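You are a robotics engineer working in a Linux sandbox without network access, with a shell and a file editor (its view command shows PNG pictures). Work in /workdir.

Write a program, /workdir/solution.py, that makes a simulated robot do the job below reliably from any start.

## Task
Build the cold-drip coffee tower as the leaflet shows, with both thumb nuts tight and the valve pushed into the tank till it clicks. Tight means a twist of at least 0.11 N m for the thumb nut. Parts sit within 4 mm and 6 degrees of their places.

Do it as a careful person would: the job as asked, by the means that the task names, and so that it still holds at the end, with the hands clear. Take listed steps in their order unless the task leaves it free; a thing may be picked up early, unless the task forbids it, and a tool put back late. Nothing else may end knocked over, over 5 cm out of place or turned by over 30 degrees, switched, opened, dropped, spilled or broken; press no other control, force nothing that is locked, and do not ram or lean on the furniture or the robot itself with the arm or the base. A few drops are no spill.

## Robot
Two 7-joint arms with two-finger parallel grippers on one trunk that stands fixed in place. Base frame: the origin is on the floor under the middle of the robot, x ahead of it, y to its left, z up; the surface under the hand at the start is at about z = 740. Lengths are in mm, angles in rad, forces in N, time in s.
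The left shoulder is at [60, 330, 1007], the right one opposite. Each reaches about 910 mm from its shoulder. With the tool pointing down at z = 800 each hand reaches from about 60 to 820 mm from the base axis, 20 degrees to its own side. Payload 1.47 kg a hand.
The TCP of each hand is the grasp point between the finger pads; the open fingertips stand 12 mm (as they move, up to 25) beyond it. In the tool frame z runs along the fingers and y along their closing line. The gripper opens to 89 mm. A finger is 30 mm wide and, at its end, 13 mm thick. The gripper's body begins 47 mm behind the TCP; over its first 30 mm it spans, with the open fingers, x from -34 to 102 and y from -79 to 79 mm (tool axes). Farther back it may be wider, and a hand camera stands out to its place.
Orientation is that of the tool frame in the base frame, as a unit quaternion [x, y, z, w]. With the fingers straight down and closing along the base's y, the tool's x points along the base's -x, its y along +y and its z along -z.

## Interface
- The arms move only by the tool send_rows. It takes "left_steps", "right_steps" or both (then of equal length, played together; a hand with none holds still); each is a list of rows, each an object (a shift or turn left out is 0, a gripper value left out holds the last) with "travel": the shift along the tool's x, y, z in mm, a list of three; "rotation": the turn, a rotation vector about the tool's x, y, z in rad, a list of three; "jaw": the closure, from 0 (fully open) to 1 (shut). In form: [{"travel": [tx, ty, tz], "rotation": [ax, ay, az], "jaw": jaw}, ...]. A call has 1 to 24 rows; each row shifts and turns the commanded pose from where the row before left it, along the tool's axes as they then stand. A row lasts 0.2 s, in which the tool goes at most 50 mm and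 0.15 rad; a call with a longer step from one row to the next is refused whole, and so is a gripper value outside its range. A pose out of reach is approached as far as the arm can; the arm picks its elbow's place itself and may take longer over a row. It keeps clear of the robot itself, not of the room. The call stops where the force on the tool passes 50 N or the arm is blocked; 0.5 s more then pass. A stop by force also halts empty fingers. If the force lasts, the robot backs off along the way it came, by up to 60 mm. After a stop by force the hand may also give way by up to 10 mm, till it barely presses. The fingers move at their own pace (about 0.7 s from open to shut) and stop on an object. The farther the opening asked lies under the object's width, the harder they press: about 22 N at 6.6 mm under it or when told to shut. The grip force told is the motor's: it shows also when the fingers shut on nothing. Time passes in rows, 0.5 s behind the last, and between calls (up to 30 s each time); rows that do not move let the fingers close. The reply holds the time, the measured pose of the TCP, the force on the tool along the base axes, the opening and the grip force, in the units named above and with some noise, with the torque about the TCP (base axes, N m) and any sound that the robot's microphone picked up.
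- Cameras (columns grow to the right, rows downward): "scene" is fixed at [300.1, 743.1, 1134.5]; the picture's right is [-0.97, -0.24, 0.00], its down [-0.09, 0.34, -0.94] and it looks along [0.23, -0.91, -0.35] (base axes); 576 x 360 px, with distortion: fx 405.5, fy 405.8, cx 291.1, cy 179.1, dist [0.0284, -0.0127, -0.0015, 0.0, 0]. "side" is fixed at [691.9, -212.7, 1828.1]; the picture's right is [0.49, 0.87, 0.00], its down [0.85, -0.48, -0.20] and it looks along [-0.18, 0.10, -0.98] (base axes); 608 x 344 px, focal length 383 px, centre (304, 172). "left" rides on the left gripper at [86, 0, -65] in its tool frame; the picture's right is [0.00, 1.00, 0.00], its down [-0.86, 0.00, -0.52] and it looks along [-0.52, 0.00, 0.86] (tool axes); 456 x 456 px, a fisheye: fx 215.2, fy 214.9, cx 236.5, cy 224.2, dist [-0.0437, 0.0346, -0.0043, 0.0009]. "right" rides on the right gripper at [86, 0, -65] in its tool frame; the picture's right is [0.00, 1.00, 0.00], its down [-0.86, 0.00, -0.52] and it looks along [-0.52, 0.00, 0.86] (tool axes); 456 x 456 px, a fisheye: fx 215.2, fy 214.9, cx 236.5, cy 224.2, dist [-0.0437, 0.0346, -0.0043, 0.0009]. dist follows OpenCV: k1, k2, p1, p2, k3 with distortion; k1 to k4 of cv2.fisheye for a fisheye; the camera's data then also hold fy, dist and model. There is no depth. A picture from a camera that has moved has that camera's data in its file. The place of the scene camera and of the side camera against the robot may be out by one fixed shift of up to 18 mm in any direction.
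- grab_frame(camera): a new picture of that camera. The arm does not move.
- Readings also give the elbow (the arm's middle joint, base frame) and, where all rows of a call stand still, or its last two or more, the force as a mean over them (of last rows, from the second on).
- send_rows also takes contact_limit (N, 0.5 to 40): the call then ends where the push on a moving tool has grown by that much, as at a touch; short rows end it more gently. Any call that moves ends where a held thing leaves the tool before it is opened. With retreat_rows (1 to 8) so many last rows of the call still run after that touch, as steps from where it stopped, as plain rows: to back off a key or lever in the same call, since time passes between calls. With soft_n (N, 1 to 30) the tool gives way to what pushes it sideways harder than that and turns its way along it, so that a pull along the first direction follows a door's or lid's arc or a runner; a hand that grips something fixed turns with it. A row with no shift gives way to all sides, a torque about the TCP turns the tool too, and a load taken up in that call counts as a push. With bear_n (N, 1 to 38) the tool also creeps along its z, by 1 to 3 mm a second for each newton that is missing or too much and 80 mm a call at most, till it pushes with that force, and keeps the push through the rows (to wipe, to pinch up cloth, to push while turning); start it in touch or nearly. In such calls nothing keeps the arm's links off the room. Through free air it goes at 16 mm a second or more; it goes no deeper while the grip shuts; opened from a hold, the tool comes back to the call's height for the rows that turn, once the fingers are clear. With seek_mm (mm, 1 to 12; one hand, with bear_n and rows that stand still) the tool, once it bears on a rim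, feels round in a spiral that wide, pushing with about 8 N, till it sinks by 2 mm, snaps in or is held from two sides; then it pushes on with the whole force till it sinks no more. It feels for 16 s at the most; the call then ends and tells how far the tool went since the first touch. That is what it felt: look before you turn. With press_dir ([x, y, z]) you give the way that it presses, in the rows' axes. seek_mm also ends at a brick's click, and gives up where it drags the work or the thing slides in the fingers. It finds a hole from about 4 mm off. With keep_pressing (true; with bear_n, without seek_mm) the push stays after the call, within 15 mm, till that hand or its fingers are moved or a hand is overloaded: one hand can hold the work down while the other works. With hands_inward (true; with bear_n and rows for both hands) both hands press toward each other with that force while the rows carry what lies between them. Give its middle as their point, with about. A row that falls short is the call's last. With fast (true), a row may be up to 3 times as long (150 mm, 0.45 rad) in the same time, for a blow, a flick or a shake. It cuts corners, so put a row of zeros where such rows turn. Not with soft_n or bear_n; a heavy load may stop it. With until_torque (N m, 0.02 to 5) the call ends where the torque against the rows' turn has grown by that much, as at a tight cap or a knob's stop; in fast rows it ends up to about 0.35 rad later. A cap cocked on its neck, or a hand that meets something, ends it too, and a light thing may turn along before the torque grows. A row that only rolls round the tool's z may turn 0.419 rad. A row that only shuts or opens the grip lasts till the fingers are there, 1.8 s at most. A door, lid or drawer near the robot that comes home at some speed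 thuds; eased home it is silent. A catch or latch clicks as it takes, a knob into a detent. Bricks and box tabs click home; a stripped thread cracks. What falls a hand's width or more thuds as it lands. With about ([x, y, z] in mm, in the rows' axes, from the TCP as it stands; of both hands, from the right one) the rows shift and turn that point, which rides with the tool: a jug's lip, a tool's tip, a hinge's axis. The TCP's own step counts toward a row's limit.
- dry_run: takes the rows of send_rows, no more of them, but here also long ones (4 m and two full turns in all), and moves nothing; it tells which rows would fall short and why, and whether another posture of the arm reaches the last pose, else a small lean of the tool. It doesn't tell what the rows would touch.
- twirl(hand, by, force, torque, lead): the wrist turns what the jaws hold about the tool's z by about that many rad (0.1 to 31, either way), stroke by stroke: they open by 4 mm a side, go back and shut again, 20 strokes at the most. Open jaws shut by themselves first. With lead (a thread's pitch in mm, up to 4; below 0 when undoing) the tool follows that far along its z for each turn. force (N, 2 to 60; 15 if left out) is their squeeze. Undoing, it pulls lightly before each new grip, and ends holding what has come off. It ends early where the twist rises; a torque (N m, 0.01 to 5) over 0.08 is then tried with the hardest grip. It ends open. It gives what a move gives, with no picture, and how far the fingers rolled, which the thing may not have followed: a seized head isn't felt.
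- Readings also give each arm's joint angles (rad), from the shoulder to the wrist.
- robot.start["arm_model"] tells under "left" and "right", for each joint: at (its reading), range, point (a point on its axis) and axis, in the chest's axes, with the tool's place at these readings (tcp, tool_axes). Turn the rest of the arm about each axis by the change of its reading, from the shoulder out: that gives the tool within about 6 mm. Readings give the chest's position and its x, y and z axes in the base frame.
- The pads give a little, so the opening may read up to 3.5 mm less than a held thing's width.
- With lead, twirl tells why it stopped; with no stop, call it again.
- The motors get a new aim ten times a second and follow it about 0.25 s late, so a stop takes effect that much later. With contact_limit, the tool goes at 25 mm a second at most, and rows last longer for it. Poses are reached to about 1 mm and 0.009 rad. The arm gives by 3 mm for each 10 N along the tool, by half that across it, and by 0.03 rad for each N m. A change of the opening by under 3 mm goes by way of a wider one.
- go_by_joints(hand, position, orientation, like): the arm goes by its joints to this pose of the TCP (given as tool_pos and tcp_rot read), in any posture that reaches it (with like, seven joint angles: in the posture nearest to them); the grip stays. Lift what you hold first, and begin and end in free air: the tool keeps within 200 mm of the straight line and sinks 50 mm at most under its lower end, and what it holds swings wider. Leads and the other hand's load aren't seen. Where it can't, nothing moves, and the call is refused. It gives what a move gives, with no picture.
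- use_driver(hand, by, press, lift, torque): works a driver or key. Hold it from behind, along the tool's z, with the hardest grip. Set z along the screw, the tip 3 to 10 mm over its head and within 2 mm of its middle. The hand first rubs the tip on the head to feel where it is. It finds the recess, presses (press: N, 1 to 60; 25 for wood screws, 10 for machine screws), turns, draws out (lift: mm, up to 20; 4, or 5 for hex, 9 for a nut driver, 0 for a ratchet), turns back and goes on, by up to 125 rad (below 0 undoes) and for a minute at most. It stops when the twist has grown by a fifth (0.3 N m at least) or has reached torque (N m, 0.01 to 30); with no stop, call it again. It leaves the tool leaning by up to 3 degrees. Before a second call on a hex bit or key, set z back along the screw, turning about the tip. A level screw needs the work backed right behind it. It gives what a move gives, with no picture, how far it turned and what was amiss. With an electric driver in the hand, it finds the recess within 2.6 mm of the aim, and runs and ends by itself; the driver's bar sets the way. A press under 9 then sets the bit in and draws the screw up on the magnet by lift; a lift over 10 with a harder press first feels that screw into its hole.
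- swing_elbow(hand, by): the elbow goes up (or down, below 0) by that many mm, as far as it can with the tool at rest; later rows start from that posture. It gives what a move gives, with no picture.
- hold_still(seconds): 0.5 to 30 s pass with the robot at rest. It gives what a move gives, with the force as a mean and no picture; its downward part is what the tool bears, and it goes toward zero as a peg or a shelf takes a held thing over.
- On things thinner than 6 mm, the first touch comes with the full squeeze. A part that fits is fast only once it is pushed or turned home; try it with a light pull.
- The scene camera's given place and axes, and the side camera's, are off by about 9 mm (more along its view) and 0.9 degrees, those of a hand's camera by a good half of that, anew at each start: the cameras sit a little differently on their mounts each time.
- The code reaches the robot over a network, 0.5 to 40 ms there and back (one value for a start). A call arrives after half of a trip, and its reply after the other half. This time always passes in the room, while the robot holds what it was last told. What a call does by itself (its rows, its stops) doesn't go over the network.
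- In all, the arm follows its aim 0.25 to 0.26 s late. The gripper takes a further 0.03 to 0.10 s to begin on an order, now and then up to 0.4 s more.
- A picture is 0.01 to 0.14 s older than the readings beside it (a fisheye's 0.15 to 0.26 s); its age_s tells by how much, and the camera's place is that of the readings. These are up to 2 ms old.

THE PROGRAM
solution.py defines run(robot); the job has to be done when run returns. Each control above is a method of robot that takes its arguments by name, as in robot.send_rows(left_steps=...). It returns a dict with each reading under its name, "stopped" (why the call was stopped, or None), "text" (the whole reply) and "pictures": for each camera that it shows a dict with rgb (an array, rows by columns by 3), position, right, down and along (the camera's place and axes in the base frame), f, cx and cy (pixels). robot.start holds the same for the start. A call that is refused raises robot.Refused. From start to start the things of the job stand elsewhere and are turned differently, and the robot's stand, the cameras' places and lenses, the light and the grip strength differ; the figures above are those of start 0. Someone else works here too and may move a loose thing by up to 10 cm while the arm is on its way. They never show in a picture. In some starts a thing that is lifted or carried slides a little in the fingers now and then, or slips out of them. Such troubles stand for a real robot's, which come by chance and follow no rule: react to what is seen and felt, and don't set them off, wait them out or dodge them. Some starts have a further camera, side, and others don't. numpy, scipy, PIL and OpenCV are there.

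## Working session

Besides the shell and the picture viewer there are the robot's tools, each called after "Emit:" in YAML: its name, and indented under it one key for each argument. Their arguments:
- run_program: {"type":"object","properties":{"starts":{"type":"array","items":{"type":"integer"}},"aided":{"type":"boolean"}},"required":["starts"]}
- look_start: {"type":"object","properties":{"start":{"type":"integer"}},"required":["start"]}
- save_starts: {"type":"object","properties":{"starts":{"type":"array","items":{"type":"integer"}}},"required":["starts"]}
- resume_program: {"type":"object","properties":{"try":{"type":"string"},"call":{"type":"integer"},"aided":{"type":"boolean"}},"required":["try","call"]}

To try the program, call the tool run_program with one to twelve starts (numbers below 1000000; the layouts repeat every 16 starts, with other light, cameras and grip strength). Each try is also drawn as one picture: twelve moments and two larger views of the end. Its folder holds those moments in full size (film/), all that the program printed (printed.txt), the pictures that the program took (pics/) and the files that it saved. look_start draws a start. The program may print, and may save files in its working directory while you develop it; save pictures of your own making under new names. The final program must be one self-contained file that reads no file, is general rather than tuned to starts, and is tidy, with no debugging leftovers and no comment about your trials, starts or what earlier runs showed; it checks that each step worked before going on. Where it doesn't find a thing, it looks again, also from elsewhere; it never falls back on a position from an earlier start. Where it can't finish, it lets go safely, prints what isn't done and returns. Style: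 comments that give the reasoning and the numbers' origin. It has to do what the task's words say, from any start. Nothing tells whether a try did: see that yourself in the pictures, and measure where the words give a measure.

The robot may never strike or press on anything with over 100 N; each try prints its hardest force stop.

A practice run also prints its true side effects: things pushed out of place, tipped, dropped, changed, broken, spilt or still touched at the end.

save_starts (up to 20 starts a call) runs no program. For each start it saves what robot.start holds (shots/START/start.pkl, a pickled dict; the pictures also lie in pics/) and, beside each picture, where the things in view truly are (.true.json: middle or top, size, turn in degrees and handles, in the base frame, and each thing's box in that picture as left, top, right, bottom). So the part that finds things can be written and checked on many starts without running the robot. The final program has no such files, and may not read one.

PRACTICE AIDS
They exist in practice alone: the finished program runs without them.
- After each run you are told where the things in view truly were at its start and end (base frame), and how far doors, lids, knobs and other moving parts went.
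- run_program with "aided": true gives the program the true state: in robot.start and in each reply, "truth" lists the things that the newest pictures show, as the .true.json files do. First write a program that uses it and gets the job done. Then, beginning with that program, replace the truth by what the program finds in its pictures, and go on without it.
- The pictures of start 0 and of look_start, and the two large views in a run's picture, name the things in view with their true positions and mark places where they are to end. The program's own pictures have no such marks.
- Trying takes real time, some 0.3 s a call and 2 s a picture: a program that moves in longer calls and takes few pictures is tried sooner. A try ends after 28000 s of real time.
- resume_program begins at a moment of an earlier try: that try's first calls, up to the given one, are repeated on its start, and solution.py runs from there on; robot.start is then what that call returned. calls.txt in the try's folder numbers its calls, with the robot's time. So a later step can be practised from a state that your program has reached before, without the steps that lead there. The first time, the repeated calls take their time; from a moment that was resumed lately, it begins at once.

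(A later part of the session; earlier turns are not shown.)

```bash
cd /workdir; cat src/25_sight.py src/27_fit.py
```

```text
# ------------------------------------------------------------------ pictures

class Camera:
    """A hand camera: its lens, how it really sits on its mount, and its colour cast."""

    def __init__(self, picture):
        self.focal = np.array([picture["f"], picture["fy"]], np.float32)
        self.centre = np.array([picture["cx"], picture["cy"]], np.float32)
        self.bend = [float(k) for k in picture["dist"][::-1]] + [1.0]
        self.mount = np.eye(4)      # from the given pose to the true one
        self.white = None           # the table's colour as this camera shows it

    def pixels(self, points):
        """Where points given in the camera's frame show: the fisheye model of cv2."""
        points = points.astype(np.float32)
        across = np.hypot(points[..., 0], points[..., 1]) + 1e-6
        angle = np.minimum(np.arctan2(across, points[..., 2]), 1.5)
        scale = 0.0
        for k in self.bend:
            scale = scale * angle * angle + k
        return points[..., :2] * (scale * angle / across)[..., None] * self.focal + self.centre

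    def rays(self, pixels):
        flat = (pixels - self.centre) / self.focal
        angle = bent = np.linalg.norm(flat, axis=1)
        for _ in range(8):
            angle = bent / np.polyval(self.bend, angle ** 2)
        return np.c_[unit(flat) * np.sin(angle)[:, None], np.cos(angle)]

    def calibrate(self, views):
        """Finds the mount's error from features that several views share, and the colour cast.

        The rays to one feature from two places must lie in one plane with those places.
        """
        sift, matcher, found = cv2.SIFT_create(contrastThreshold=0.015), cv2.BFMatcher(), []
        for view in views:
            grey = cv2.resize(cv2.cvtColor(view.rgb, cv2.COLOR_RGB2GRAY), None, fx=1.5, fy=1.5)
            free = cv2.erode(view.free.astype(np.uint8), np.ones((7, 7)))
            keys, looks = sift.detectAndCompute(grey, cv2.resize(free, grey.shape[::-1]))
            # SIFT counts from a corner a quarter of a pixel off; resizing counts from the picture's edge.
            found.append((self.rays((np.array([key.pt for key in keys]) + 0.25) / 1.5 - 0.5), looks))
        pairs = np.array([(i, j, *found[i][0][best.queryIdx], *found[j][0][best.trainIdx])
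                          for i in range(len(views)) for j in range(i) if apart(views[i].given, views[j].given) > 30
                          for best, second in matcher.knnMatch(found[i][1], found[j][1], k=2)
                          if best.distance < 0.7 * second.distance])
        first, second = pairs[:, :2].astype(int).T
        given = np.array([view.given for view in views])

        def misses(error):
            poses = given @ pose(error[:3], error[3:] / 200)
            a = np.einsum("nij,nj->ni", poses[first, :3, :3], pairs[:, 2:5])
            b = np.einsum("nij,nj->ni", poses[second, :3, :3], pairs[:, 5:])
            base = poses[first, :3, 3] - poses[second, :3, 3]
            spread = np.linalg.norm(np.hstack([np.cross(a, base), np.cross(b, base)]), axis=1)
            return np.append(self.focal[0] * np.sum(np.cross(a, b) * base, 1) / spread, error / 30)

        error = np.zeros(6)
        for tolerance in (3, 1, 0.3):
            error = least_squares(misses, error, loss="cauchy", f_scale=tolerance).x
        self.mount = pose(error[:3], error[3:] / 200)
        # The lit table top is the brightest large surface under the hands.
        table = np.mgrid[420:760:10, -600:500:10, TABLE:TABLE + 1].reshape(3, -1).T
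        colours = np.vstack([view.rgb[rows[free], columns[free]] for view in views
                             for rows, columns, free in [view.cells(table)]]).astype(float)
        self.white = np.median(colours[colours.sum(1) > np.percentile(colours.sum(1), 70)], axis=0)


class View:
    """One picture from a hand camera."""

    def __init__(self, camera, picture, tool, gap):
        self.camera, self.rgb = camera, picture["rgb"]
        axes = Rotation.from_matrix(np.array([picture["right"], picture["down"], picture["along"]]).T)
        self.given = pose(picture["position"], axes.as_rotvec())
        self.tool, self.gap = tool, gap
        self.mask_hand()
        self.colours = self.grain = None

    @property
    def pose(self):
        return self.given @ self.camera.mount

    def pixels(self, points):
        frame = self.pose
        return self.camera.pixels((points - frame[:3, 3]) @ frame[:3, :3])

    def blot(self, mask, points):
        """Clears a mask over a convex body, and a pixel beyond."""
        hull = cv2.convexHull(self.pixels(points).round().astype(np.int32))
        cv2.polylines(cv2.fillConvexPoly(mask, hull, 0), [hull], True, 0, 2)

    def mask_hand(self, load=None):
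        """Marks as free what is neither beyond the lens's rim nor behind the hand or its load (tool frame)."""
        free = np.zeros(self.rgb.shape[:2], np.uint8)
        cv2.circle(free, tuple(int(c) for c in self.camera.centre), int(1.055 * self.camera.focal[0]), 1, -1)
        bodies = [carry(load.pose, solid.skin) for solid in load.kind.solids] if load else []
        for corners in hand_outline(self.gap) + bodies:
            self.blot(free, carry(self.tool, corners))
        free[[0, 1, -2, -1]] = free[:, [0, 1, -2, -1]] = 0
        self.free = free > 0

    def from_hand(self):
        """The same view in the tool's frame, in which a load stands still."""
        view = copy.copy(self)
        view.given, view.tool = inverse(self.tool) @ self.given, np.eye(4)
        view.mask_hand()
        return view

    def develop(self, load=None):
        """Works out the maps of colours and of edge directions, once the camera is calibrated."""
        self.mask_hand(load)
        picture = cv2.GaussianBlur(self.rgb.astype(np.float32), None, 0.7) / self.camera.white.astype(np.float32)
        # Edges are kept as doubled angles, so that their sign is of no account; from 2.5 % a pixel on they count alike.
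        dx, dy = (cv2.Sobel(np.log(picture + 0.08), -1, *order, scale=1 / 8) for order in ((1, 0), (0, 1)))
        xx, yy, xy = (cv2.GaussianBlur(product.mean(2), None, 0.6) for product in (dx * dx, dy * dy, dx * dy))
        norm = cv2.dilate(xx + yy, np.ones((5, 5))) + 0.02 ** 2
        self.grain = (127 * np.dstack([yy - xx, -2 * xy]) / norm[..., None]).astype(np.int8)
        red, green, blue = np.moveaxis(picture + 1e-3, 2, 0)
        # In units of the table's colour the hue is about 0.3 for brass, 0.57 for wood and 0.95 for red.
        warmth, hue = 1 - blue / red, (red - green) / np.maximum(red - blue, 1e-3)
        plain, busy = (red > 0.42) & (np.abs(warmth) < 0.1), cv2.blur(xx + yy, (3, 3)) > 0.03 ** 2
        self.colours = (BRASS * ((warmth > 0.15) & (hue < 0.46)) + RED * ((warmth > 0.3) & (hue > 0.76))
                        + WOOD * ((warmth > 0.22) & (np.abs(hue - 0.61) < 0.15))
                        + DARK * ((red < 0.43) & (warmth < 0.15)) + SLATE * ((red > 0.33) & (warmth < -0.08))
                        + PAPER * plain + PALE * (busy & (red > 0.35) & (warmth < 0.1))).astype(np.uint8)

    def cells(self, points):
        """The rows and columns at which points show, and whether the picture is free there."""
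        columns, rows = np.moveaxis(np.clip(self.pixels(points) + 0.5, 0, len(self.rgb) - 1).astype(np.intp), -1, 0)
        return rows, columns, self.free[rows, columns]

    def unexplained(self, things):
        """The free part of the picture, less what some things fill; a board's top is left, for what lies on it."""
        open_ = self.free.astype(np.uint8)
        for thing in things:
            for solid in thing.kind.solids:
                if solid.colour == SLATE and solid is thing.kind.key:
                    corners = solid.centre + solid.half * [[-1, -1, 1], [1, -1, 1], [1, 1, 1], [-1, 1, 1]]
                    rim = np.linspace(corners, np.roll(corners, -1, 0), 8).swapaxes(0, 1).reshape(-1, 3)
                    cv2.polylines(open_, [self.pixels(carry(thing.pose, rim)).round().astype(np.int32)], True, 0, 7)
                elif solid.colour != GLASS and thing.kind is not SHELF_BOARD:
                    self.blot(open_, carry(thing.pose, solid.skin))
        return open_

    def unhidden(self, points, things):
        """Which of some points (n x 3) none of the things hides."""
        eye, clear = self.pose[:3, 3], np.ones(len(points), bool)
        for thing in in_the_way(things, eye, points):
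            back = inverse(thing.pose)
            clear &= ~thing.kind.hides(carry(back, points), carry(back, eye[None]))
        return clear

    def edges_of(self, kind, frame, others, reach):
        """Looks for a thing's edges within reach mm of where they should show.

        Returns for each point that should show: the point, the direction in which it was sought,
        how far along that the edge lies (99 for none), and the pixels that a millimetre makes there.
        """
        eye = self.pose[:3, 3]
        local_eye = carry(inverse(frame), eye[None])
        outline, shown = (part[0] for part in kind.outline(local_eye[None]))
        points, tangents = carry(frame, outline[:, :3]), outline[:, 3:] @ frame[:3, :3].T
        shown = shown & ~kind.hides(outline[:, :3], local_eye) & self.unhidden(points, others)
        points, tangents = points[shown], unit(tangents[shown])
        normals = unit(np.cross(points - eye, tangents))
        scale = self.camera.focal[0] / np.linalg.norm(points - eye, axis=1)
        steps = np.maximum(reach, 1.6 / scale)[:, None] * np.linspace(-1.25, 1.25, 21)
        # Three profiles side by side, a pixel apart, are averaged against the grain.
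        aside = tangents[:, None] / scale[:, None, None] * np.array([-1, 0, 1])[:, None, None, None]
        samples = points[:, None] + steps[..., None] * normals[:, None] + aside
        free = self.cells(samples[1, :, 4:17:6])[2].all(1)
        if not free.any():
            return points[free], normals[free], scale[free], scale[free]
        pixels = self.pixels(samples[:, free]).astype(np.float32)
        picture = self.rgb.astype(np.float32)
        profile = sum(cv2.remap(picture, row, None, cv2.INTER_CUBIC) for row in pixels) / 3
        points, normals, scale, steps = points[free], normals[free], scale[free], steps[free]
        stride = steps[:, 1] - steps[:, 0]
        slope = np.linalg.norm(profile[:, 2:] - profile[:, :-2], axis=2) / (2 * stride * scale)[:, None]
        slope /= profile.mean((1, 2))[:, None] + 10
        before, here, after = slope[:, :-2], slope[:, 1:-1], slope[:, 2:]
        # A faint edge close by beats a strong one farther off; under 2 % a pixel is grain or shadow.
        merit = np.sqrt(here) * ((here >= before) & (here > after) & (here > 0.02))
        merit *= np.exp(-1.2 * np.linspace(-1, 1, 17) ** 2)
        each, best = np.arange(len(merit)), merit.argmax(1)
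        fine = ((after - before) / (2 * (2 * here - before - after) + 1e-9))[each, best]
        return points, normals, np.where(merit[each, best] > 0, steps[each, best + 2] + fine * stride, 99.0), scale


def in_the_way(things, eye, points):
    """Those things that come near the lines of sight from an eye to some points."""
    if not len(points):
        return []
    middle = points.mean(0)
    spread, way = np.linalg.norm(points - middle, axis=1).max(), middle - eye
    return [thing for thing in things for away in [thing.middle - eye]
            if np.linalg.norm(away - np.clip(away @ way / (way @ way), 0, 1) * way) < thing.kind.size + spread]


# ------------------------------------------------------------------ fitting shapes to edges

def edge_equations(thing, pivot, view, others, reach):
    """One equation for each edge found, in pixels: the rates of a small move of the thing
    (shift and turn about a pivot, base axes), those of the camera on its mount, and the miss.
    """
    others = [other for other in others if other is not thing]
    points, normals, misses, scale = view.edges_of(thing.kind, thing.pose, others, reach)
    camera = view.pose
    own = np.hstack([normals, np.cross(points - pivot, normals)])
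    mount = -np.hstack([normals @ camera[:3, :3], np.cross(points - camera[:3, 3], normals) @ camera[:3, :3]])
    return np.c_[own, mount, misses] * scale[:, None]


def robust_step(rates, misses, stiffness, pull, tolerance):
    """Least squares that shrugs off misses of more than about tolerance, with a prior."""
    step = np.zeros(rates.shape[1])
    for widen in (2.5, 1.5, 1, 1):
        weighted = rates.T / (1 + ((misses - rates @ step) / (widen * tolerance)) ** 2) ** 2
        step = np.linalg.solve(weighted @ rates + stiffness, weighted @ misses + stiffness @ pull)
    return step


def nudge(things, step):
    """Shifts some things together, and turns them about the first one's middle."""
    move = pose(things[0].middle + step[:3], step[3:]) @ pose(-things[0].middle)
    for thing in things:
        thing.pose = move @ thing.pose


def fit(things, views, others, doubt, reaches=(3, 2, 1.2, 1.2)):
    """Draws some things, as one body, onto their edges in some views.

    doubt tells how far they may be off, in mm along and in rad about the axes.
    """
    stiffness, moved = np.diag(1 / np.square(doubt)), np.zeros(6)
    for reach in reaches:
        rows = np.vstack([edge_equations(thing, things[0].middle, view, others, reach)
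                          for thing in things for view in views])
        step = robust_step(rows[:, :6], rows[:, 12], stiffness, -moved, 0.6 * reach)
        nudge(things, step)
        moved += step


def refine_mount(camera, views, things, others):
    """Refines a camera's mount on things of known size that stand flat at a known height.

    Shared features alone leave the scale and the height some millimetres in doubt.
    """
    views = [view for view in views if view.camera is camera]
    count, moved = len(things), np.zeros(6)
    for reach in (4, 3, 2, 1.2, 1.2):
        rates, misses = [], []
        for i, thing in enumerate(things):
            rows = np.vstack([edge_equations(thing, thing.middle, view, others, reach) for view in views])
            rates.append(np.hstack([rows[:, 6:12], np.kron(np.eye(count)[i], rows[:, [0, 1, 5]])]))
            misses.append(rows[:, 12])
        stiffness = np.diag(1 / np.square([3, 3, 3, 0.002, 0.002, 0.002] + [5, 5, 0.1] * count))
        step = robust_step(np.vstack(rates), np.hstack(misses), stiffness, np.r_[-moved, np.zeros(3 * count)], 0.4 * reach)
        camera.mount = camera.mount @ pose(step[:3], step[3:6])
        moved += step[:6]
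        for thing, (x, y, turn) in zip(things, step[6:].reshape(-1, 3)):
            nudge([thing], np.array([x, y, 0, 0, 0, turn]))
```

```bash
cd /workdir; cat src/28_find.py
```

```text
# ------------------------------------------------------------------ finding things

GRID = 4        # mm between the places at which things are sought
SURE = 0.25     # the certainty from which on a thing counts as seen, where nothing matches it better
CLEAR = 0.32    # the certainty that clutter doesn't reach, so that there is no need to look further


def likeness(kind, poses, views, others=()):
    """How well a kind would match some views at each of some poses: (by its edges, by its colour).

    Both are 1 at the best, and about 0 on bare table or in clutter.
    """
    totals = np.zeros((4, len(poses)))
    turns = np.swapaxes(poses[:, :3, :3], 1, 2)
    spots, normals = kind.key.spots[:, :3], kind.key.spots[:, 3:]
    for view in views:
        eyes = (view.pose[:3, 3] - poses[:, :3, 3])[:, None] @ poses[:, :3, :3]
        outline, shown = kind.outline(eyes)
        count = outline.shape[1]
        local = np.hstack([outline[..., :3], np.broadcast_to(spots, (len(poses),) + spots.shape)])
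        points = carry(poses, local)
        rows, columns, seen = view.cells(points)
        seen &= np.hstack([shown, np.sum(unit(eyes - spots) * normals, -1) > 0.3]) & ~kind.hides(local, eyes)
        if others:
            seen &= view.unhidden(points.reshape(-1, 3), others).reshape(seen.shape)
        ahead = points[:, :count] + outline[..., 3:] @ turns
        u, v = np.moveaxis(view.pixels(ahead) - view.pixels(points[:, :count]), -1, 0)
        grain = view.grain[rows[:, :count], columns[:, :count]]
        along = (grain[..., 0] * (u * u - v * v) + grain[..., 1] * 2 * u * v) / (127 * (u * u + v * v) + 1e-6)
        coloured = view.colours[rows[:, count:], columns[:, count:]] & kind.key.colour > 0
        totals += [(along * seen[:, :count]).sum(1), seen[:, :count].sum(1),
                   (coloured & seen[:, count:]).sum(1), seen[:, count:].sum(1)]
    # A pose of which little can be seen must not win on a few lucky points.
    return totals[0] / (totals[1] + 0.3 * count), totals[2] / (totals[3] + 0.2 * len(spots))


def best_views(thing, views, others, least=0.0):
    """The seven views that show most of a thing, and from nearest by."""
    others = [other for other in others if other is not thing]
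    points = carry(thing.pose, thing.kind.skin[::max(1, len(thing.kind.skin) // 24)]) + 2 * UP
    worth = [np.mean(view.cells(points)[2] & view.unhidden(points, others)) ** 2
             / np.linalg.norm(view.pose[:3, 3] - thing.middle) for view in views]
    return [views[i] for i in np.argsort(worth)[::-1][:7] if worth[i] > least]


def at_rest(kind, spots, others):
    """The poses of a kind that rests at some spots: (x and y of its key, heading, lean, height over the table).

    A round thing also takes the height of a board under it, and tips where its foot overhangs the edge.
    """
    poses = spin(spots[:, 2]) @ pose(turn=np.outer(spots[:, 3], [1, 0, 0]))
    poses[:, :2, 3] = spots[:, :2] - carry(poses, kind.key.centre[None])[:, 0, :2]
    skin = carry(poses, kind.skin)
    poses[:, 2, 3] = TABLE + spots[:, 4] - skin[..., 2].min(1)
    lowest = skin[..., 2] < skin[..., 2].min(1, keepdims=True) + 0.1
    foot = (np.hypot(*kind.skin[:, :2].T) * lowest).max(1) * (np.abs(np.sin(spots[:, 3])) < 1e-3)
    for under in (other for other in others if kind.round and other.kind in PLATFORMS):
        step, middles = 2 * under.kind.key.half[2], carry(poses, kind.middle[None])[:, 0] * [1, 1, 0] + TABLE * UP
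        probes = carry(inverse(under.pose), middles[:, None] + [[0, 0, 0], [1, 0, 0], [0, 1, 0]])
        out, *beside = under.kind.key.sideways(probes).T
        poses[out < 0, 2, 3] += step
        tips = (out >= 0) & (out < foot - 1) & (step < foot)
        if tips.any():
            away = unit(np.c_[beside[0] - out, beside[1] - out, 0 * out][tips])
            slant = np.arctan2(step - 0.5, (out + 0.9 * foot)[tips])
            toes = middles[tips] + foot[tips, None] * away
            poses[tips] = pose(toes, np.cross(UP, away) * slant[:, None]) @ pose(-toes) @ poses[tips]
    return poses


def agreement(kind, views, others, area):
    """Level layers of a grid over an area (least and greatest x, y), at the heights where a kind's key
    can be. Yields each layer's points, and how far the views agree on the key's colour at them.
    """
    grid = np.moveaxis(np.mgrid[area[0]:area[2]:GRID, area[1]:area[3]:GRID, 0:1][..., 0], 0, -1)
    unknown = [view.unexplained(others) for view in views]
    key = kind.key.centre + (0 if kind.round else kind.key.half * UP)
    heights = carry(at_rest(kind, np.c_[np.zeros((len(kind.rests), 3)), kind.rests], ()), key[None])[:, 0, 2]
    for z in heights[np.unique(heights // 12, return_index=True)[1]] + 4 * kind.round:
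        points, votes, weights = grid + z * UP, 0, 1e-5
        for view, open_ in zip(views, unknown):
            rows, columns, _ = view.cells(points)
            weight = open_[rows, columns] / np.sum((points - view.pose[:3, 3]) ** 2, axis=-1)
            votes, weights = votes + weight * (view.colours[rows, columns] & kind.key.colour > 0), weights + weight
        yield points, votes / weights


def round_hints(kind, views, others, area):
    """Spots of the colour of a round kind's key, the strongest first."""
    spots, hints = [], []
    for points, share in agreement(kind, views, others, area):
        share = cv2.GaussianBlur(share ** 2, None, 0.75 * kind.key.half[0] / GRID)
        peaks = (share == cv2.dilate(share, np.ones((7, 7)))) & (share > 5e-4)
        spots += zip(share[peaks], points[peaks, :2])
    spots.sort(key=lambda spot: -spot[0])
    for strength, place in spots:
        if strength > 0.15 * spots[0][0] and all(np.linalg.norm(place - hint[:2]) > 9 for hint in hints):
            hints.append(np.r_[place, 0.0])
    return hints


def square_hints(kind, views, others, area):
    """Middles and headings of patches that have a box's colour, the best fitting in size first."""
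    boxes = []
    for points, share in agreement(kind, views, others, area):
        patches = (cv2.blur(share, (3, 3)) > 0.55).astype(np.uint8)
        for contour in cv2.findContours(patches, cv2.RETR_EXTERNAL, cv2.CHAIN_APPROX_NONE)[0]:
            place, sides, angle = cv2.minAreaRect(points[contour[:, 0, 1], contour[:, 0, 0], :2].astype(np.float32))
            misfit = np.abs(np.log((np.sort(sides)[::-1] + GRID) / (2 * kind.key.half[:2]))).sum()
            heading = math.radians(angle + 90 * (sides[0] < sides[1])) % math.pi - math.pi     # a leaflet faces us
            boxes += [(misfit, *place, heading + turn) for turn in (0, math.pi)[:1 + (kind is GLASS_BOARD)]]
    return [np.array(box[1:]) for box in sorted(boxes) if box[0] < min(1.5, min(boxes)[0] + 0.4)]


def breed(kind, spots, spread, views, others):
    """The best pose from among some spots: the likeliest are kept, and new ones scattered ever closer to them.

    spread tells for each of a spot's five numbers how far it is scattered at first.
    """
    random = np.random.default_rng(1)
    for share in (1.0, 0.5, 0.25, 0.0):
        poses = at_rest(kind, spots, others)
        edges, colour = likeness(kind, poses, views[:5])
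        order = np.argsort(-edges - 0.15 * np.minimum(colour / kind.tinge, 1.0 if kind.round else 2.0))[:len(spread)]
        spots = np.vstack([spots[order], *(spots[order] + random.normal(0, share * spread, (6,) + spread.shape))])
    return poses[order[0]], edges[order[0]]


def resting_poses(kind, hint, views, others, propped):
    """The best pose near a hint, and how well its edges match, for each way in which a kind rests.

    With propped, these are instead all other leans, in bands: those of a thing that lies against another.
    """
    random, step = np.random.default_rng(1), 4 / kind.size
    bands = np.radians([[20, 0], [55, 0], [90, 0], [125, 0], [160, 0]][:5 if kind.round else 1])
    for rest in bands if propped else kind.rests:
        turning = abs(math.sin(rest[0])) > 1e-3 or not kind.round
        wide = [6, 6, 9] if kind.round else [11, 11, 0.04]
        spots = np.r_[hint, rest] + random.normal(0, wide + [0.2 * propped, 2 * propped], (200 + 300 * turning + 300 * propped, 5))
        spread = np.tile([2.5, 2.5, step * turning, step * propped, 1.5 * propped], (25 if propped else 10, 1))
        yield breed(kind, spots, spread, views, others)


def certainty(thing, views, others, by_colour=True):
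    """How surely a thing is where it is thought to be: 0.3 to 0.55 where it is, seldom over 0.25 elsewhere.

    Edges must run its way and lie within a pixel of its own; and its colour must show, unless that is waived.
    """
    others = [other for other in others if other is not thing]
    (edges,), (colour,) = likeness(thing.kind, thing.pose[None], views, others)
    misses = np.hstack([found[2] * found[3] for view in views
                        for found in [view.edges_of(thing.kind, thing.pose, others, 1.0)]])
    sharp = np.exp(-misses ** 2 / 0.7).sum() / (len(misses) + 5)
    return math.sqrt(max(edges, 0) * sharp) * (min(1.0, colour / thing.kind.tinge) if by_colour else 1.0)


FLAT = (5, 5, 0.01, 1e-4, 1e-4, 0.1)        # the doubt about a thing that stands flat at a known height
ASLANT = (5, 5, 1.5, 0.05, 0.05, 0.1)


def identify(kind, hint, views, others, propped=False, by_colour=True):
    """How a kind would best rest near a hint: (certainty, thing)."""
    guess = Thing(kind, at_rest(kind, np.r_[hint, kind.rests[0]][None], others)[0])
    views, results = best_views(guess, views, others), [(0.0, guess)]
    bred = list(resting_poses(kind, hint, views, others, propped)) if len(views) > 1 else []
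    for frame, edges in bred:
        if edges > 0.6 * max(0.1, *(rival for _, rival in bred)):
            thing = Thing(kind, frame)
            fit([thing], views, others, FLAT if abs(frame[2, 2]) > 0.9999 else ASLANT)
            if plausible(thing, others):
                results.append((certainty(thing, views, others, by_colour), thing))
    log.extend(results)
    return max(results, key=lambda result: result[0])


def plausible(thing, others):
    """Whether a thing's key is outside all other things."""
    key = carry(thing.pose, thing.kind.key.centre[None])
    return all(other.kind.distance(carry(inverse(other.pose), key))[0] > 0 for other in others)


def recognise(kind, hints, views, others, by_colour=True, mirages=()):
    """The best match of a kind near any of some hints: (certainty, thing). Mirages are matches known to be false."""
    def real(result):
        return not any(false.kind is kind and np.linalg.norm(false.middle - result[1].middle) < 10 for false in mirages)

    results = [identify(kind, hint, views, others, by_colour=by_colour) for hint in hints]
    if results and max(mark for mark, _ in results) < CLEAR:
        # A propped pose has more freedom to match by chance, and so counts for less.
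        for i in np.argsort([-mark for mark, _ in results], kind="stable")[:2]:
            mark, thing = identify(kind, hints[i], views, others, propped=True)
            results.append((0.85 * mark, thing))
    return max(filter(real, results), key=lambda result: result[0], default=(0.0, None))


def find(kind, views, others, area, least=SURE, mirages=()):
    """The best match of a kind in an area that none of the other things explains; None if none is good."""
    hints = (round_hints if kind.round else square_hints)(kind, views, others, area)[:8]
    mark, thing = recognise(kind, hints, views, others, mirages=mirages)
    return thing if mark > least else None


def measure_grip(kind, grip, views):
    """A load's pose in the tool frame, from views in that frame and the pose that it last had.

    The pads centre it between them, but it can slide in their plane and turn about their closing line.
    """
    random, pads = np.random.default_rng(1), np.array([0.0, 0.0, 10.0])
    slides = random.normal(0, [4, 4, 0.07], (500, 3)) * random.uniform(0, 1.6, (500, 1))
    for spread in (1.5, 0.7, 0.3, 0.0):
        poses = pose(pads + slides[:, :2] @ np.eye(3)[::2]) @ pitch(slides[:, 2]) @ pose(-pads) @ grip
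        # Of two poses that match alike, the one that has moved less is taken.
        marks = likeness(kind, poses, views)[0] - 0.002 * np.linalg.norm(slides * [1, 1, 50], axis=1)
        order = np.argsort(-marks)[:12]
        scatter = random.normal(0, spread, (8, len(order), 3)) * [1, 1, 1 / kind.size]
        slides = np.vstack([slides[order], *(slides[order] + scatter)])
    load = Thing(kind, poses[order[0]])
    fit([load], views, (), (2, 0.3, 2, 0.01, 0.03, 0.01), reaches=(1.5, 1, 0.7))
    # From its one place the camera judges distance to about 2 mm, which is worse than what the grasp tells.
    shift = load.middle - Thing(kind, grip).middle
    sight = unit(load.middle - views[0].pose[:3, 3])
    slid = np.linalg.norm(shift - 0.6 * sight * (shift @ sight)) > 1.5 or np.linalg.norm(turn_between(grip, load.pose)) > 0.03
    return load.pose if slid else grip
log=[]
```

```bash
cd /workdir; cat src/30_arm.py src/40_world.py
```

```text
# ------------------------------------------------------------------ the arms

JAW_OPEN = 88.9
REACH = 641.0       # upper arm and forearm add up to 648 mm; the rest is kept for small corrections
TOUCH = 4.0         # N that count as a touch; the force reading scatters by 0.7 N
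TOOL_DOWN = pitch(math.pi)        # fingers down, camera on the robot's side


def finger_tip(gap):
    """How far the tips stand beyond the TCP: 12 mm when open, and they swing on links of 55 mm."""
    return math.sqrt(55.0 ** 2 - (35.5 - (JAW_OPEN - gap) / 2) ** 2) - 30.0


def hand_balls(gap):
    """The gripper as balls (x, y, z, radius) in the tool frame: (fingers, body)."""
    tip, fingers, body = finger_tip(gap), [], []
    for side in (-1, 1):
        fingers += [(x, side * (gap / 2 + 3.2), tip - 3 - back, 3.2)
                    for x in (-12, -4, 4, 12) for back in (0, 8, 16, 24, 32)]
        fingers += [(x, side * (gap / 2 + 7), tip - back, 6.5) for x in (-4, 4) for back in (10, 20, 30)]
        body += [(x, side * (gap / 2 + 12), tip - 46, 11) for x in (-5, 5)]
        body += [(0, side * (gap / 2 + 21), tip - 58, 11), (0, side * 70, -56, 13), (0, side * 68, -74, 15)]
        body += [(x, side * y, -63, 16) for x in (-15, 0, 15) for y in (11, 34)]
        body += [(0, side * 12, -92, 35)]
    body += [(0, 0, -125, 39), (0, 0, -160, 42), (0, 0, -200, 46), (0, 0, -250, 52)]
    body += [(-46, 0, -95, 18), (-46, 0, -110, 18)]                                     # plug box
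    body += [(93, 0, -81, 21), (45, 0, -116, 7), (57, 0, -108, 7), (69, 0, -101, 7)]    # camera, bracket
    return np.array(fingers, float), np.array(body, float)


def hand_outline(gap):
    """What the hand's own camera sees of it, as the corners of some boxes in the tool frame."""
    tip, half = finger_tip(gap), gap / 2
    boxes = [((-15, 15), (half, half + 7), (tip - 38, tip)), ((-8, 8), (half, half + 14), (tip - 38, tip - 3)),
             ((-16, 16), (half + 1, half + 24), (tip - 58, tip - 36)), ((-20, 20), (half - 8, half + 32), (-75, tip - 52))]
    boxes += [(x, (-y[0], -y[1]), z) for x, y, z in boxes] + [((-30, 33), (-50, 50), (-110, -47))]
    return [np.array([(u, v, w) for u in x for v in np.linspace(*y, 5) for w in z], float) for x, y, z in boxes]


class Arm:
    """One arm: its kinematics, its last readings and its plain moves."""

    def __init__(self, robot, side, readings):
        self.robot, self.side, self.readings = robot, side, readings
        model = robot.start["arm_model"][side]
        chest = np.eye(4)
        chest[:3, :3] = np.array(robot.start["chest axes"]).T
        chest[:3, 3] = robot.start["chest position"]
        self.at = np.array(model["at"])
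        self.low, self.high = np.array(model["range"]).T
        self.points = carry(chest, np.array(model["point"]))
        self.axes = unit(np.array(model["axis"]) @ chest[:3, :3].T)
        tool = np.eye(4)
        tool[:3, :3] = Rotation.from_matrix(np.array(model["tool_axes"]).T).as_matrix()
        tool[:3, 3] = model["tcp"]
        self.tool_at = chest @ tool
        self.shoulder = self.points[0]
        self.aim = self.tool        # the commanded pose, which rows add to
        self.load = self.grip = None        # the thing held, and its pose in the tool frame
        self.fallen = None                  # a load that was lost and has not been looked for yet

    def read(self, name):
        return self.readings[f"{self.side}_{name}"]

    @property
    def tool(self):
        return pose(self.read("tool_pos"), Rotation.from_quat(self.read("tcp_rot")).as_rotvec())

    @property
    def joints(self):
        return np.array(self.read("joint angles"))

    @property
    def gap(self):
        return self.read("finger_gap")

    def forward(self, joints):
        """Tool poses, and each joint's point and axis, for a stack of postures."""
        count = len(joints)
        turn, shift = np.tile(np.eye(3), (count, 1, 1)), np.zeros((count, 3))
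        points, axes = np.empty((count, 7, 3)), np.empty((count, 7, 3))
        for i in range(7):
            points[:, i], axes[:, i] = turn @ self.points[i] + shift, turn @ self.axes[i]
            cross = np.cross(np.eye(3), self.axes[i])
            angle = (joints[:, i] - self.at[i])[:, None, None]
            turn = turn @ (np.eye(3) + np.sin(angle) * cross + (1 - np.cos(angle)) * (cross @ cross))
            shift = points[:, i] - turn @ self.points[i]
        moved = np.tile(np.eye(4), (count, 1, 1))
        moved[:, :3, :3], moved[:, :3, 3] = turn, shift
        return moved @ self.tool_at, points, axes

    def stretch(self, tools):
        """The least distance of the wrist from the shoulder for some tool poses.

        By the arm's model the wrist lies 247 mm behind the TCP and 76 mm off the tool's axis.
        """
        away = self.shoulder - tools[..., :3, 3] + 247 * tools[..., :3, 2]
        along = np.sum(away * tools[..., :3, 2], -1)
        return np.hypot(np.sqrt(np.sum(away ** 2, -1) - along ** 2) - 76, along)

    def solve(self, tools, seeds=None):
        """Postures for a stack of tool poses, and which of them are sound.

        Without seeds the elbow is drawn upward, away from the things on the table.
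        Sound means: reached, off the joint limits and short of full stretch.
        """
        if seeds is None:
            away = tools[:, :3, 3] - 150 * tools[:, :3, 2] - self.shoulder
            joints = np.tile([0.0, 0.2, 0.0, 1.8, 0.0, 1.2, 0.0], (len(tools), 1))
            joints[:, 0] = np.arctan2(away[:, 1], away[:, 0]) * np.sign(self.axes[0, 2])
            reached, _, axes = self.forward(joints)
            twist = np.swapaxes(reached[:, :3, :3], 1, 2) @ tools[:, :3, :3]
            joints[:, 6] = (np.arctan2(twist[:, 1, 0] - twist[:, 0, 1], twist[:, 0, 0] + twist[:, 1, 1])
                            * np.sum(axes[:, 6] * reached[:, :3, 2], 1))
            pulls = [0.02] * 12 + [0.002] * 6 + [0.0] * 12
        else:
            joints, pulls = np.array(np.broadcast_to(seeds, (len(tools), 7))), [0.0] * 14
        liking = np.array([0.0, 0.0, 1.0, 0.0, 0.15, 0.0, 0.1])
        for pull in pulls:
            reached, points, axes = self.forward(joints)
            miss = np.hstack([(tools - reached)[:, :3, 3] / 300, turn_between(reached, tools)])
            rates = np.concatenate([np.cross(axes, reached[:, None, :3, 3] - points) / 300, axes], 2)
            normal = rates @ np.swapaxes(rates, 1, 2) + np.diag(pull * liking + 1e-3)
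            step = np.linalg.solve(normal, rates @ miss[..., None] - (pull * liking * joints)[..., None])[..., 0]
            step *= np.minimum(1, 0.4 / (np.abs(step).max(1, keepdims=True) + 1e-9))
            joints = np.clip(joints + step, self.low + 0.12, self.high - 0.12)
        stretch = np.linalg.norm(points[:, 4] - self.shoulder, axis=1)
        return joints, (np.abs(miss).max(1) < 2e-3) & (stretch < REACH) & (np.abs(joints[:, 2]) < 1.5)

    def link_balls(self, points):
        """Upper arm, forearm and wrist as balls, from the joints' points."""
        elbow, wrist = points[:, 3], points[:, 4]
        centres = [(self.shoulder + elbow) / 2] + [elbow + f * (wrist - elbow) for f in (0, 0.2, 0.4, 0.6, 0.8, 1)]
        return np.stack(centres, 1), np.array([70.0, 80, 70, 60, 55, 60, 68])

    def call(self, name, **arguments):
        reply = getattr(self.robot, name)(**arguments)
        self.readings.update(reply)
        # The opening reads up to 3.5 mm under the width of what is held.
        if self.load and self.gap < self.load.kind.width - 5:
            self.fallen, self.load, self.aim = self.load, None, self.tool
            self.fallen.pose = self.tool @ self.grip
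            raise Slip(f"the {self.fallen.kind.name} has left the fingers")
        return reply

    def play(self, poses, **options):
        """Plays one row to each of some poses."""
        rows, before = [], self.aim
        for after in poses:
            step = inverse(before) @ after
            rows.append({"travel": step[:3, 3].tolist(),
                         "rotation": Rotation.from_matrix(step[:3, :3]).as_rotvec().tolist()})
            before = after
        calls = math.ceil(len(rows) / 24)
        for i in range(calls):
            some = rows[i * len(rows) // calls:(i + 1) * len(rows) // calls]
            reply = self.call("send_rows", **{f"{self.side}_steps": some}, **options)
            if reply["stopped"]:
                break
        if reply["stopped"] or sweep(self.tool, before) > 9:
            self.aim = self.tool        # the robot goes on from where the tool stands
        elif "contact_limit" in options:
            self.aim = before
        else:
            # Each move ends about 0.5 mm and 0.002 rad off at random, so only a part of that miss is taken to last.
            miss = inverse(before) @ self.tool
            self.aim = before @ pose(0.3 * miss[:3, 3], 0.4 * turn_between(np.eye(4), miss))
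        return reply

    def line(self, target, step=30.0, **options):
        """Moves the tool straight to a pose, in rows of at most step mm."""
        return self.play(steps_between(self.aim, target, step), **options)

    def feel(self, target, force=TOUCH):
        """Moves the tool slowly toward a pose till the force on it has grown by so much."""
        way = unit((target - self.aim)[:3, 3])
        reply = self.line(target, 4, contact_limit=force)
        if reply["stopped"]:
            # At a touch the commanded pose stays on the line, as far along as the tool got.
            self.aim = shifted(target, way * (way @ (self.tool - target)[:3, 3]))
        return reply

    def follow(self, postures, target, step):
        """Leads the tool along straight lines of the joints, and at last exactly to the target."""
        poses = []
        for first, last in zip(postures, postures[1:]):
            tools = self.forward(np.linspace(first, last, 101))[0]
            # A row may turn 0.15 rad; the last two rows of a line are half as long, for the corner.
            rows = np.maximum(np.linalg.norm(np.diff(tools[:, :3, 3], axis=0), axis=1) / step,
                              np.linalg.norm(turn_between(tools[:-1], tools[1:]), axis=1) / 0.13)
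            rows = np.append(0, np.cumsum(rows + 1e-6))
            count = math.ceil(rows[-1])
            shares = np.interp(np.r_[0.5, 1:count, count - 0.5, count] / count, rows / rows[-1], np.linspace(0, 1, 101))
            poses += list(self.forward(first + shares[:, None] * (last - first))[0])
        poses = steps_between(self.aim, poses[0], step) + poses[1:-1]
        return self.play(poses + steps_between(poses[-1], target, step))

    def adopt(self, joints):
        """Takes up a planned posture at the present pose; the tool swings on the way, so it needs free air."""
        try:
            self.call("go_by_joints", hand=self.side, position=self.aim[:3, 3].tolist(), like=joints.tolist(),
                      orientation=Rotation.from_matrix(self.aim[:3, :3]).as_quat().tolist())
        except self.robot.Refused:
            pass        # the posture that it has serves as long as the moves don't fall short

    def open_to(self, gap):
        closure = float(np.clip(1 - gap / JAW_OPEN, 0, 1))
        return self.call("send_rows", **{f"{self.side}_steps": [{"jaw": closure}]})


# ------------------------------------------------------------------ the world and ways through it

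TRAVEL_ROOM = 16.0      # mm kept free on fast ways: the arm cuts corners, and far things are known to 3 mm
TRUNK = 140.0           # the bench that carries the arms, and their feet on it, end at this x
ABOVE_LOOSE = 155.0     # a TCP that high passes over the tallest loose thing, the valve of 131 mm in its holder


class World:
    """The things that have been seen, as obstacles over the table."""

    def __init__(self, things=()):
        self.things = list(things)
        self.front = 0.0        # x of the boards' near edges; the table ends just before them

    def of_kind(self, *kinds):
        return [thing for thing in self.things if thing.kind in kinds]

    def clearance(self, centres, radii, skip=(), most=60.0):
        """The least distance of each set of balls (n x k x 3) from the table and the things."""
        radii = np.broadcast_to(radii, centres.shape[:2])
        best = np.minimum(centres[..., 2] - radii - TABLE, most)
        low, high = centres - radii[..., None] - most, centres + radii[..., None] + most
        for thing in self.things:
            corners = carry(thing.pose, thing.kind.skin)
            least, greatest = corners.min(0), corners.max(0)
            near = np.ones(best.shape, bool)
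            for axis in (2, 1, 0):
                near &= (low[..., axis] < greatest[axis]) & (high[..., axis] > least[axis])
            if thing not in skip and near.any():
                local = carry(inverse(thing.pose), centres[near])
                best[near] = np.minimum(best[near], thing.kind.distance(local) - radii[near])
        return best.min(1)

    def room_for(self, tools, balls, skip=()):
        """Clearance of balls (x, y, z, radius) that ride on each of some poses; the robot's trunk counts too."""
        flat, rooms = tools.reshape(-1, 4, 4), [[]]
        for i in range(0, len(flat), 600):
            centres = carry(flat[i:i + 600], balls[:, :3])
            trunk = (centres[..., 0] - balls[:, 3]).min(1) - TRUNK
            rooms.append(np.minimum(self.clearance(centres, balls[:, 3], skip, most=30.0), trunk))
        return np.concatenate(rooms).reshape(tools.shape[:-2])

    def room_for_arm(self, arm, joints):
        """Clearance of the whole arm with its load, in each of some postures."""
        tools, points, _ = arm.forward(joints)
        balls, skip = np.vstack(hand_balls(arm.gap)), ()
        if arm.load:
            balls, skip = np.vstack([balls, arm.load.kind.balls(arm.grip)]), (arm.load,)
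        return np.minimum(self.room_for(tools, balls, skip), self.clearance(*arm.link_balls(points), skip, most=30.0))

    def route(self, arm, goal):
        """Postures, joined by straight lines of the joints, that take the arm to a posture unharmed."""
        ends = np.array([arm.joints, goal])
        rooms, tools = self.room_for_arm(arm, ends), arm.forward(ends)[0]

        def free(joints):
            """Which postures have room enough; near a tight end, it need only grow with the way from there."""
            needed = (rooms - 2 + 0.15 * sweep(arm.forward(joints)[0][:, None], tools)).min(1)
            return self.room_for_arm(arm, joints) > np.minimum(needed, TRAVEL_ROOM)

        plain = apart(*tools) < 120 or not arm.load and tools[:, 2, 3].min() > TABLE + ABOVE_LOOSE
        if plain and self.cheapest_way(arm, ends, np.array([[0, 1]]), free):
            return ends
        for count in (200, 700):
            nodes = self.waypoints(arm, ends, count)
            nodes = np.vstack([ends, nodes[free(nodes)]])
            places = arm.forward(nodes)[0]
            spans = sweep(places[:, None], places[None]) + 40 * np.abs(nodes[:, None] - nodes[None]).max(-1)
            pairs = {(min(i, j), max(i, j)) for i, row in enumerate(spans) for j in np.argsort(row)[1:10]}
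            way = self.cheapest_way(arm, nodes, np.array(sorted(pairs | {(0, 1)})), free)
            if way:
                # A second search among the way's own nodes cuts its needless corners.
                nodes = nodes[[0, 1] + way[1:-1]]
                return nodes[self.cheapest_way(arm, nodes, np.transpose(np.triu_indices(len(nodes), 1)), free)]
        raise Setback("there is no free way for the arm")

    @staticmethod
    def waypoints(arm, ends, count):
        """Postures scattered along the line between two end postures, and some straight above these."""
        random = np.random.default_rng(count)
        places = arm.forward(ends)[0][:, :3, 3]
        along, turned = np.clip(random.uniform(-0.15, 1.15, (2, count, 1)), 0, 1)
        turned = (along + turned * 0.6 - 0.3).clip(0, 1)
        spots = places[0] + along * (places[1] - places[0]) + random.normal(0, 45 + count / 10, (count, 3))
        spots[:, 2] = places[:, 2].min() + random.uniform(0, 1, count) ** 1.7 * (1230 - places[:, 2].min())
        heights = np.multiply.outer(np.arange(25, 330, 25), UP)
        spots = np.vstack([spots, places[0] + heights, places[1] + heights])
        turned = np.vstack([turned, np.repeat([[0.0], [1.0]], len(heights), 0)])
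        seeds = ends[0] + turned * (ends[1] - ends[0])
        tools = arm.forward(seeds)[0]
        tools[:, :3, 3] = spots
        joints, sound = arm.solve(tools, seeds)
        return joints[sound]

    def cheapest_way(self, arm, nodes, pairs, free):
        """The best chain of free edges from node 0 to node 1, as node numbers; empty if there is none.

        A load is best carried low and well over the table, where a fall does the least harm.
        An empty hand is best above all loose things, wherever someone may have put them.
        """
        first, last = nodes[pairs[:, 0]], nodes[pairs[:, 1]]
        ends = [arm.forward(joints)[0] for joints in (first, (first + last) / 2, last)]
        lengths = sweep(ends[0], ends[1]) + sweep(ends[1], ends[2])
        counts = np.ceil(lengths / 18).astype(int) + 1
        edge = np.repeat(np.arange(len(pairs)), counts)
        share = np.concatenate([(np.arange(n) + 0.5) / n for n in counts])[:, None]
        joints = first[edge] + share * (last - first)[edge]
        blocked = np.concatenate([~free(joints[i:i + 1500]) for i in range(0, len(joints), 1500)])
        tools = arm.forward(joints)[0]
        if arm.load:
            load = (tools @ arm.grip)[:, :3, 3]
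            risk = 1 + (load[:, 2] - TABLE) / 50 + np.clip(self.front + 70 - load[:, 0], 0, 120) / 10
        else:
            risk = 1 + np.clip(TABLE + ABOVE_LOOSE - tools[:, 2, 3], 0, 50) / 10
        costs = np.bincount(edge, risk) / counts * lengths + 40
        graph = np.zeros((len(nodes), len(nodes)))
        graph[pairs[:, 0], pairs[:, 1]] = costs * (np.bincount(edge, blocked) == 0)
        before = dijkstra(graph, directed=False, indices=1, return_predecessors=True)[1]
        way = [0]
        while way[-1] != 1 and before[0] >= 0:
            way.append(int(before[way[-1]]))
        return way if before[0] >= 0 else []
```

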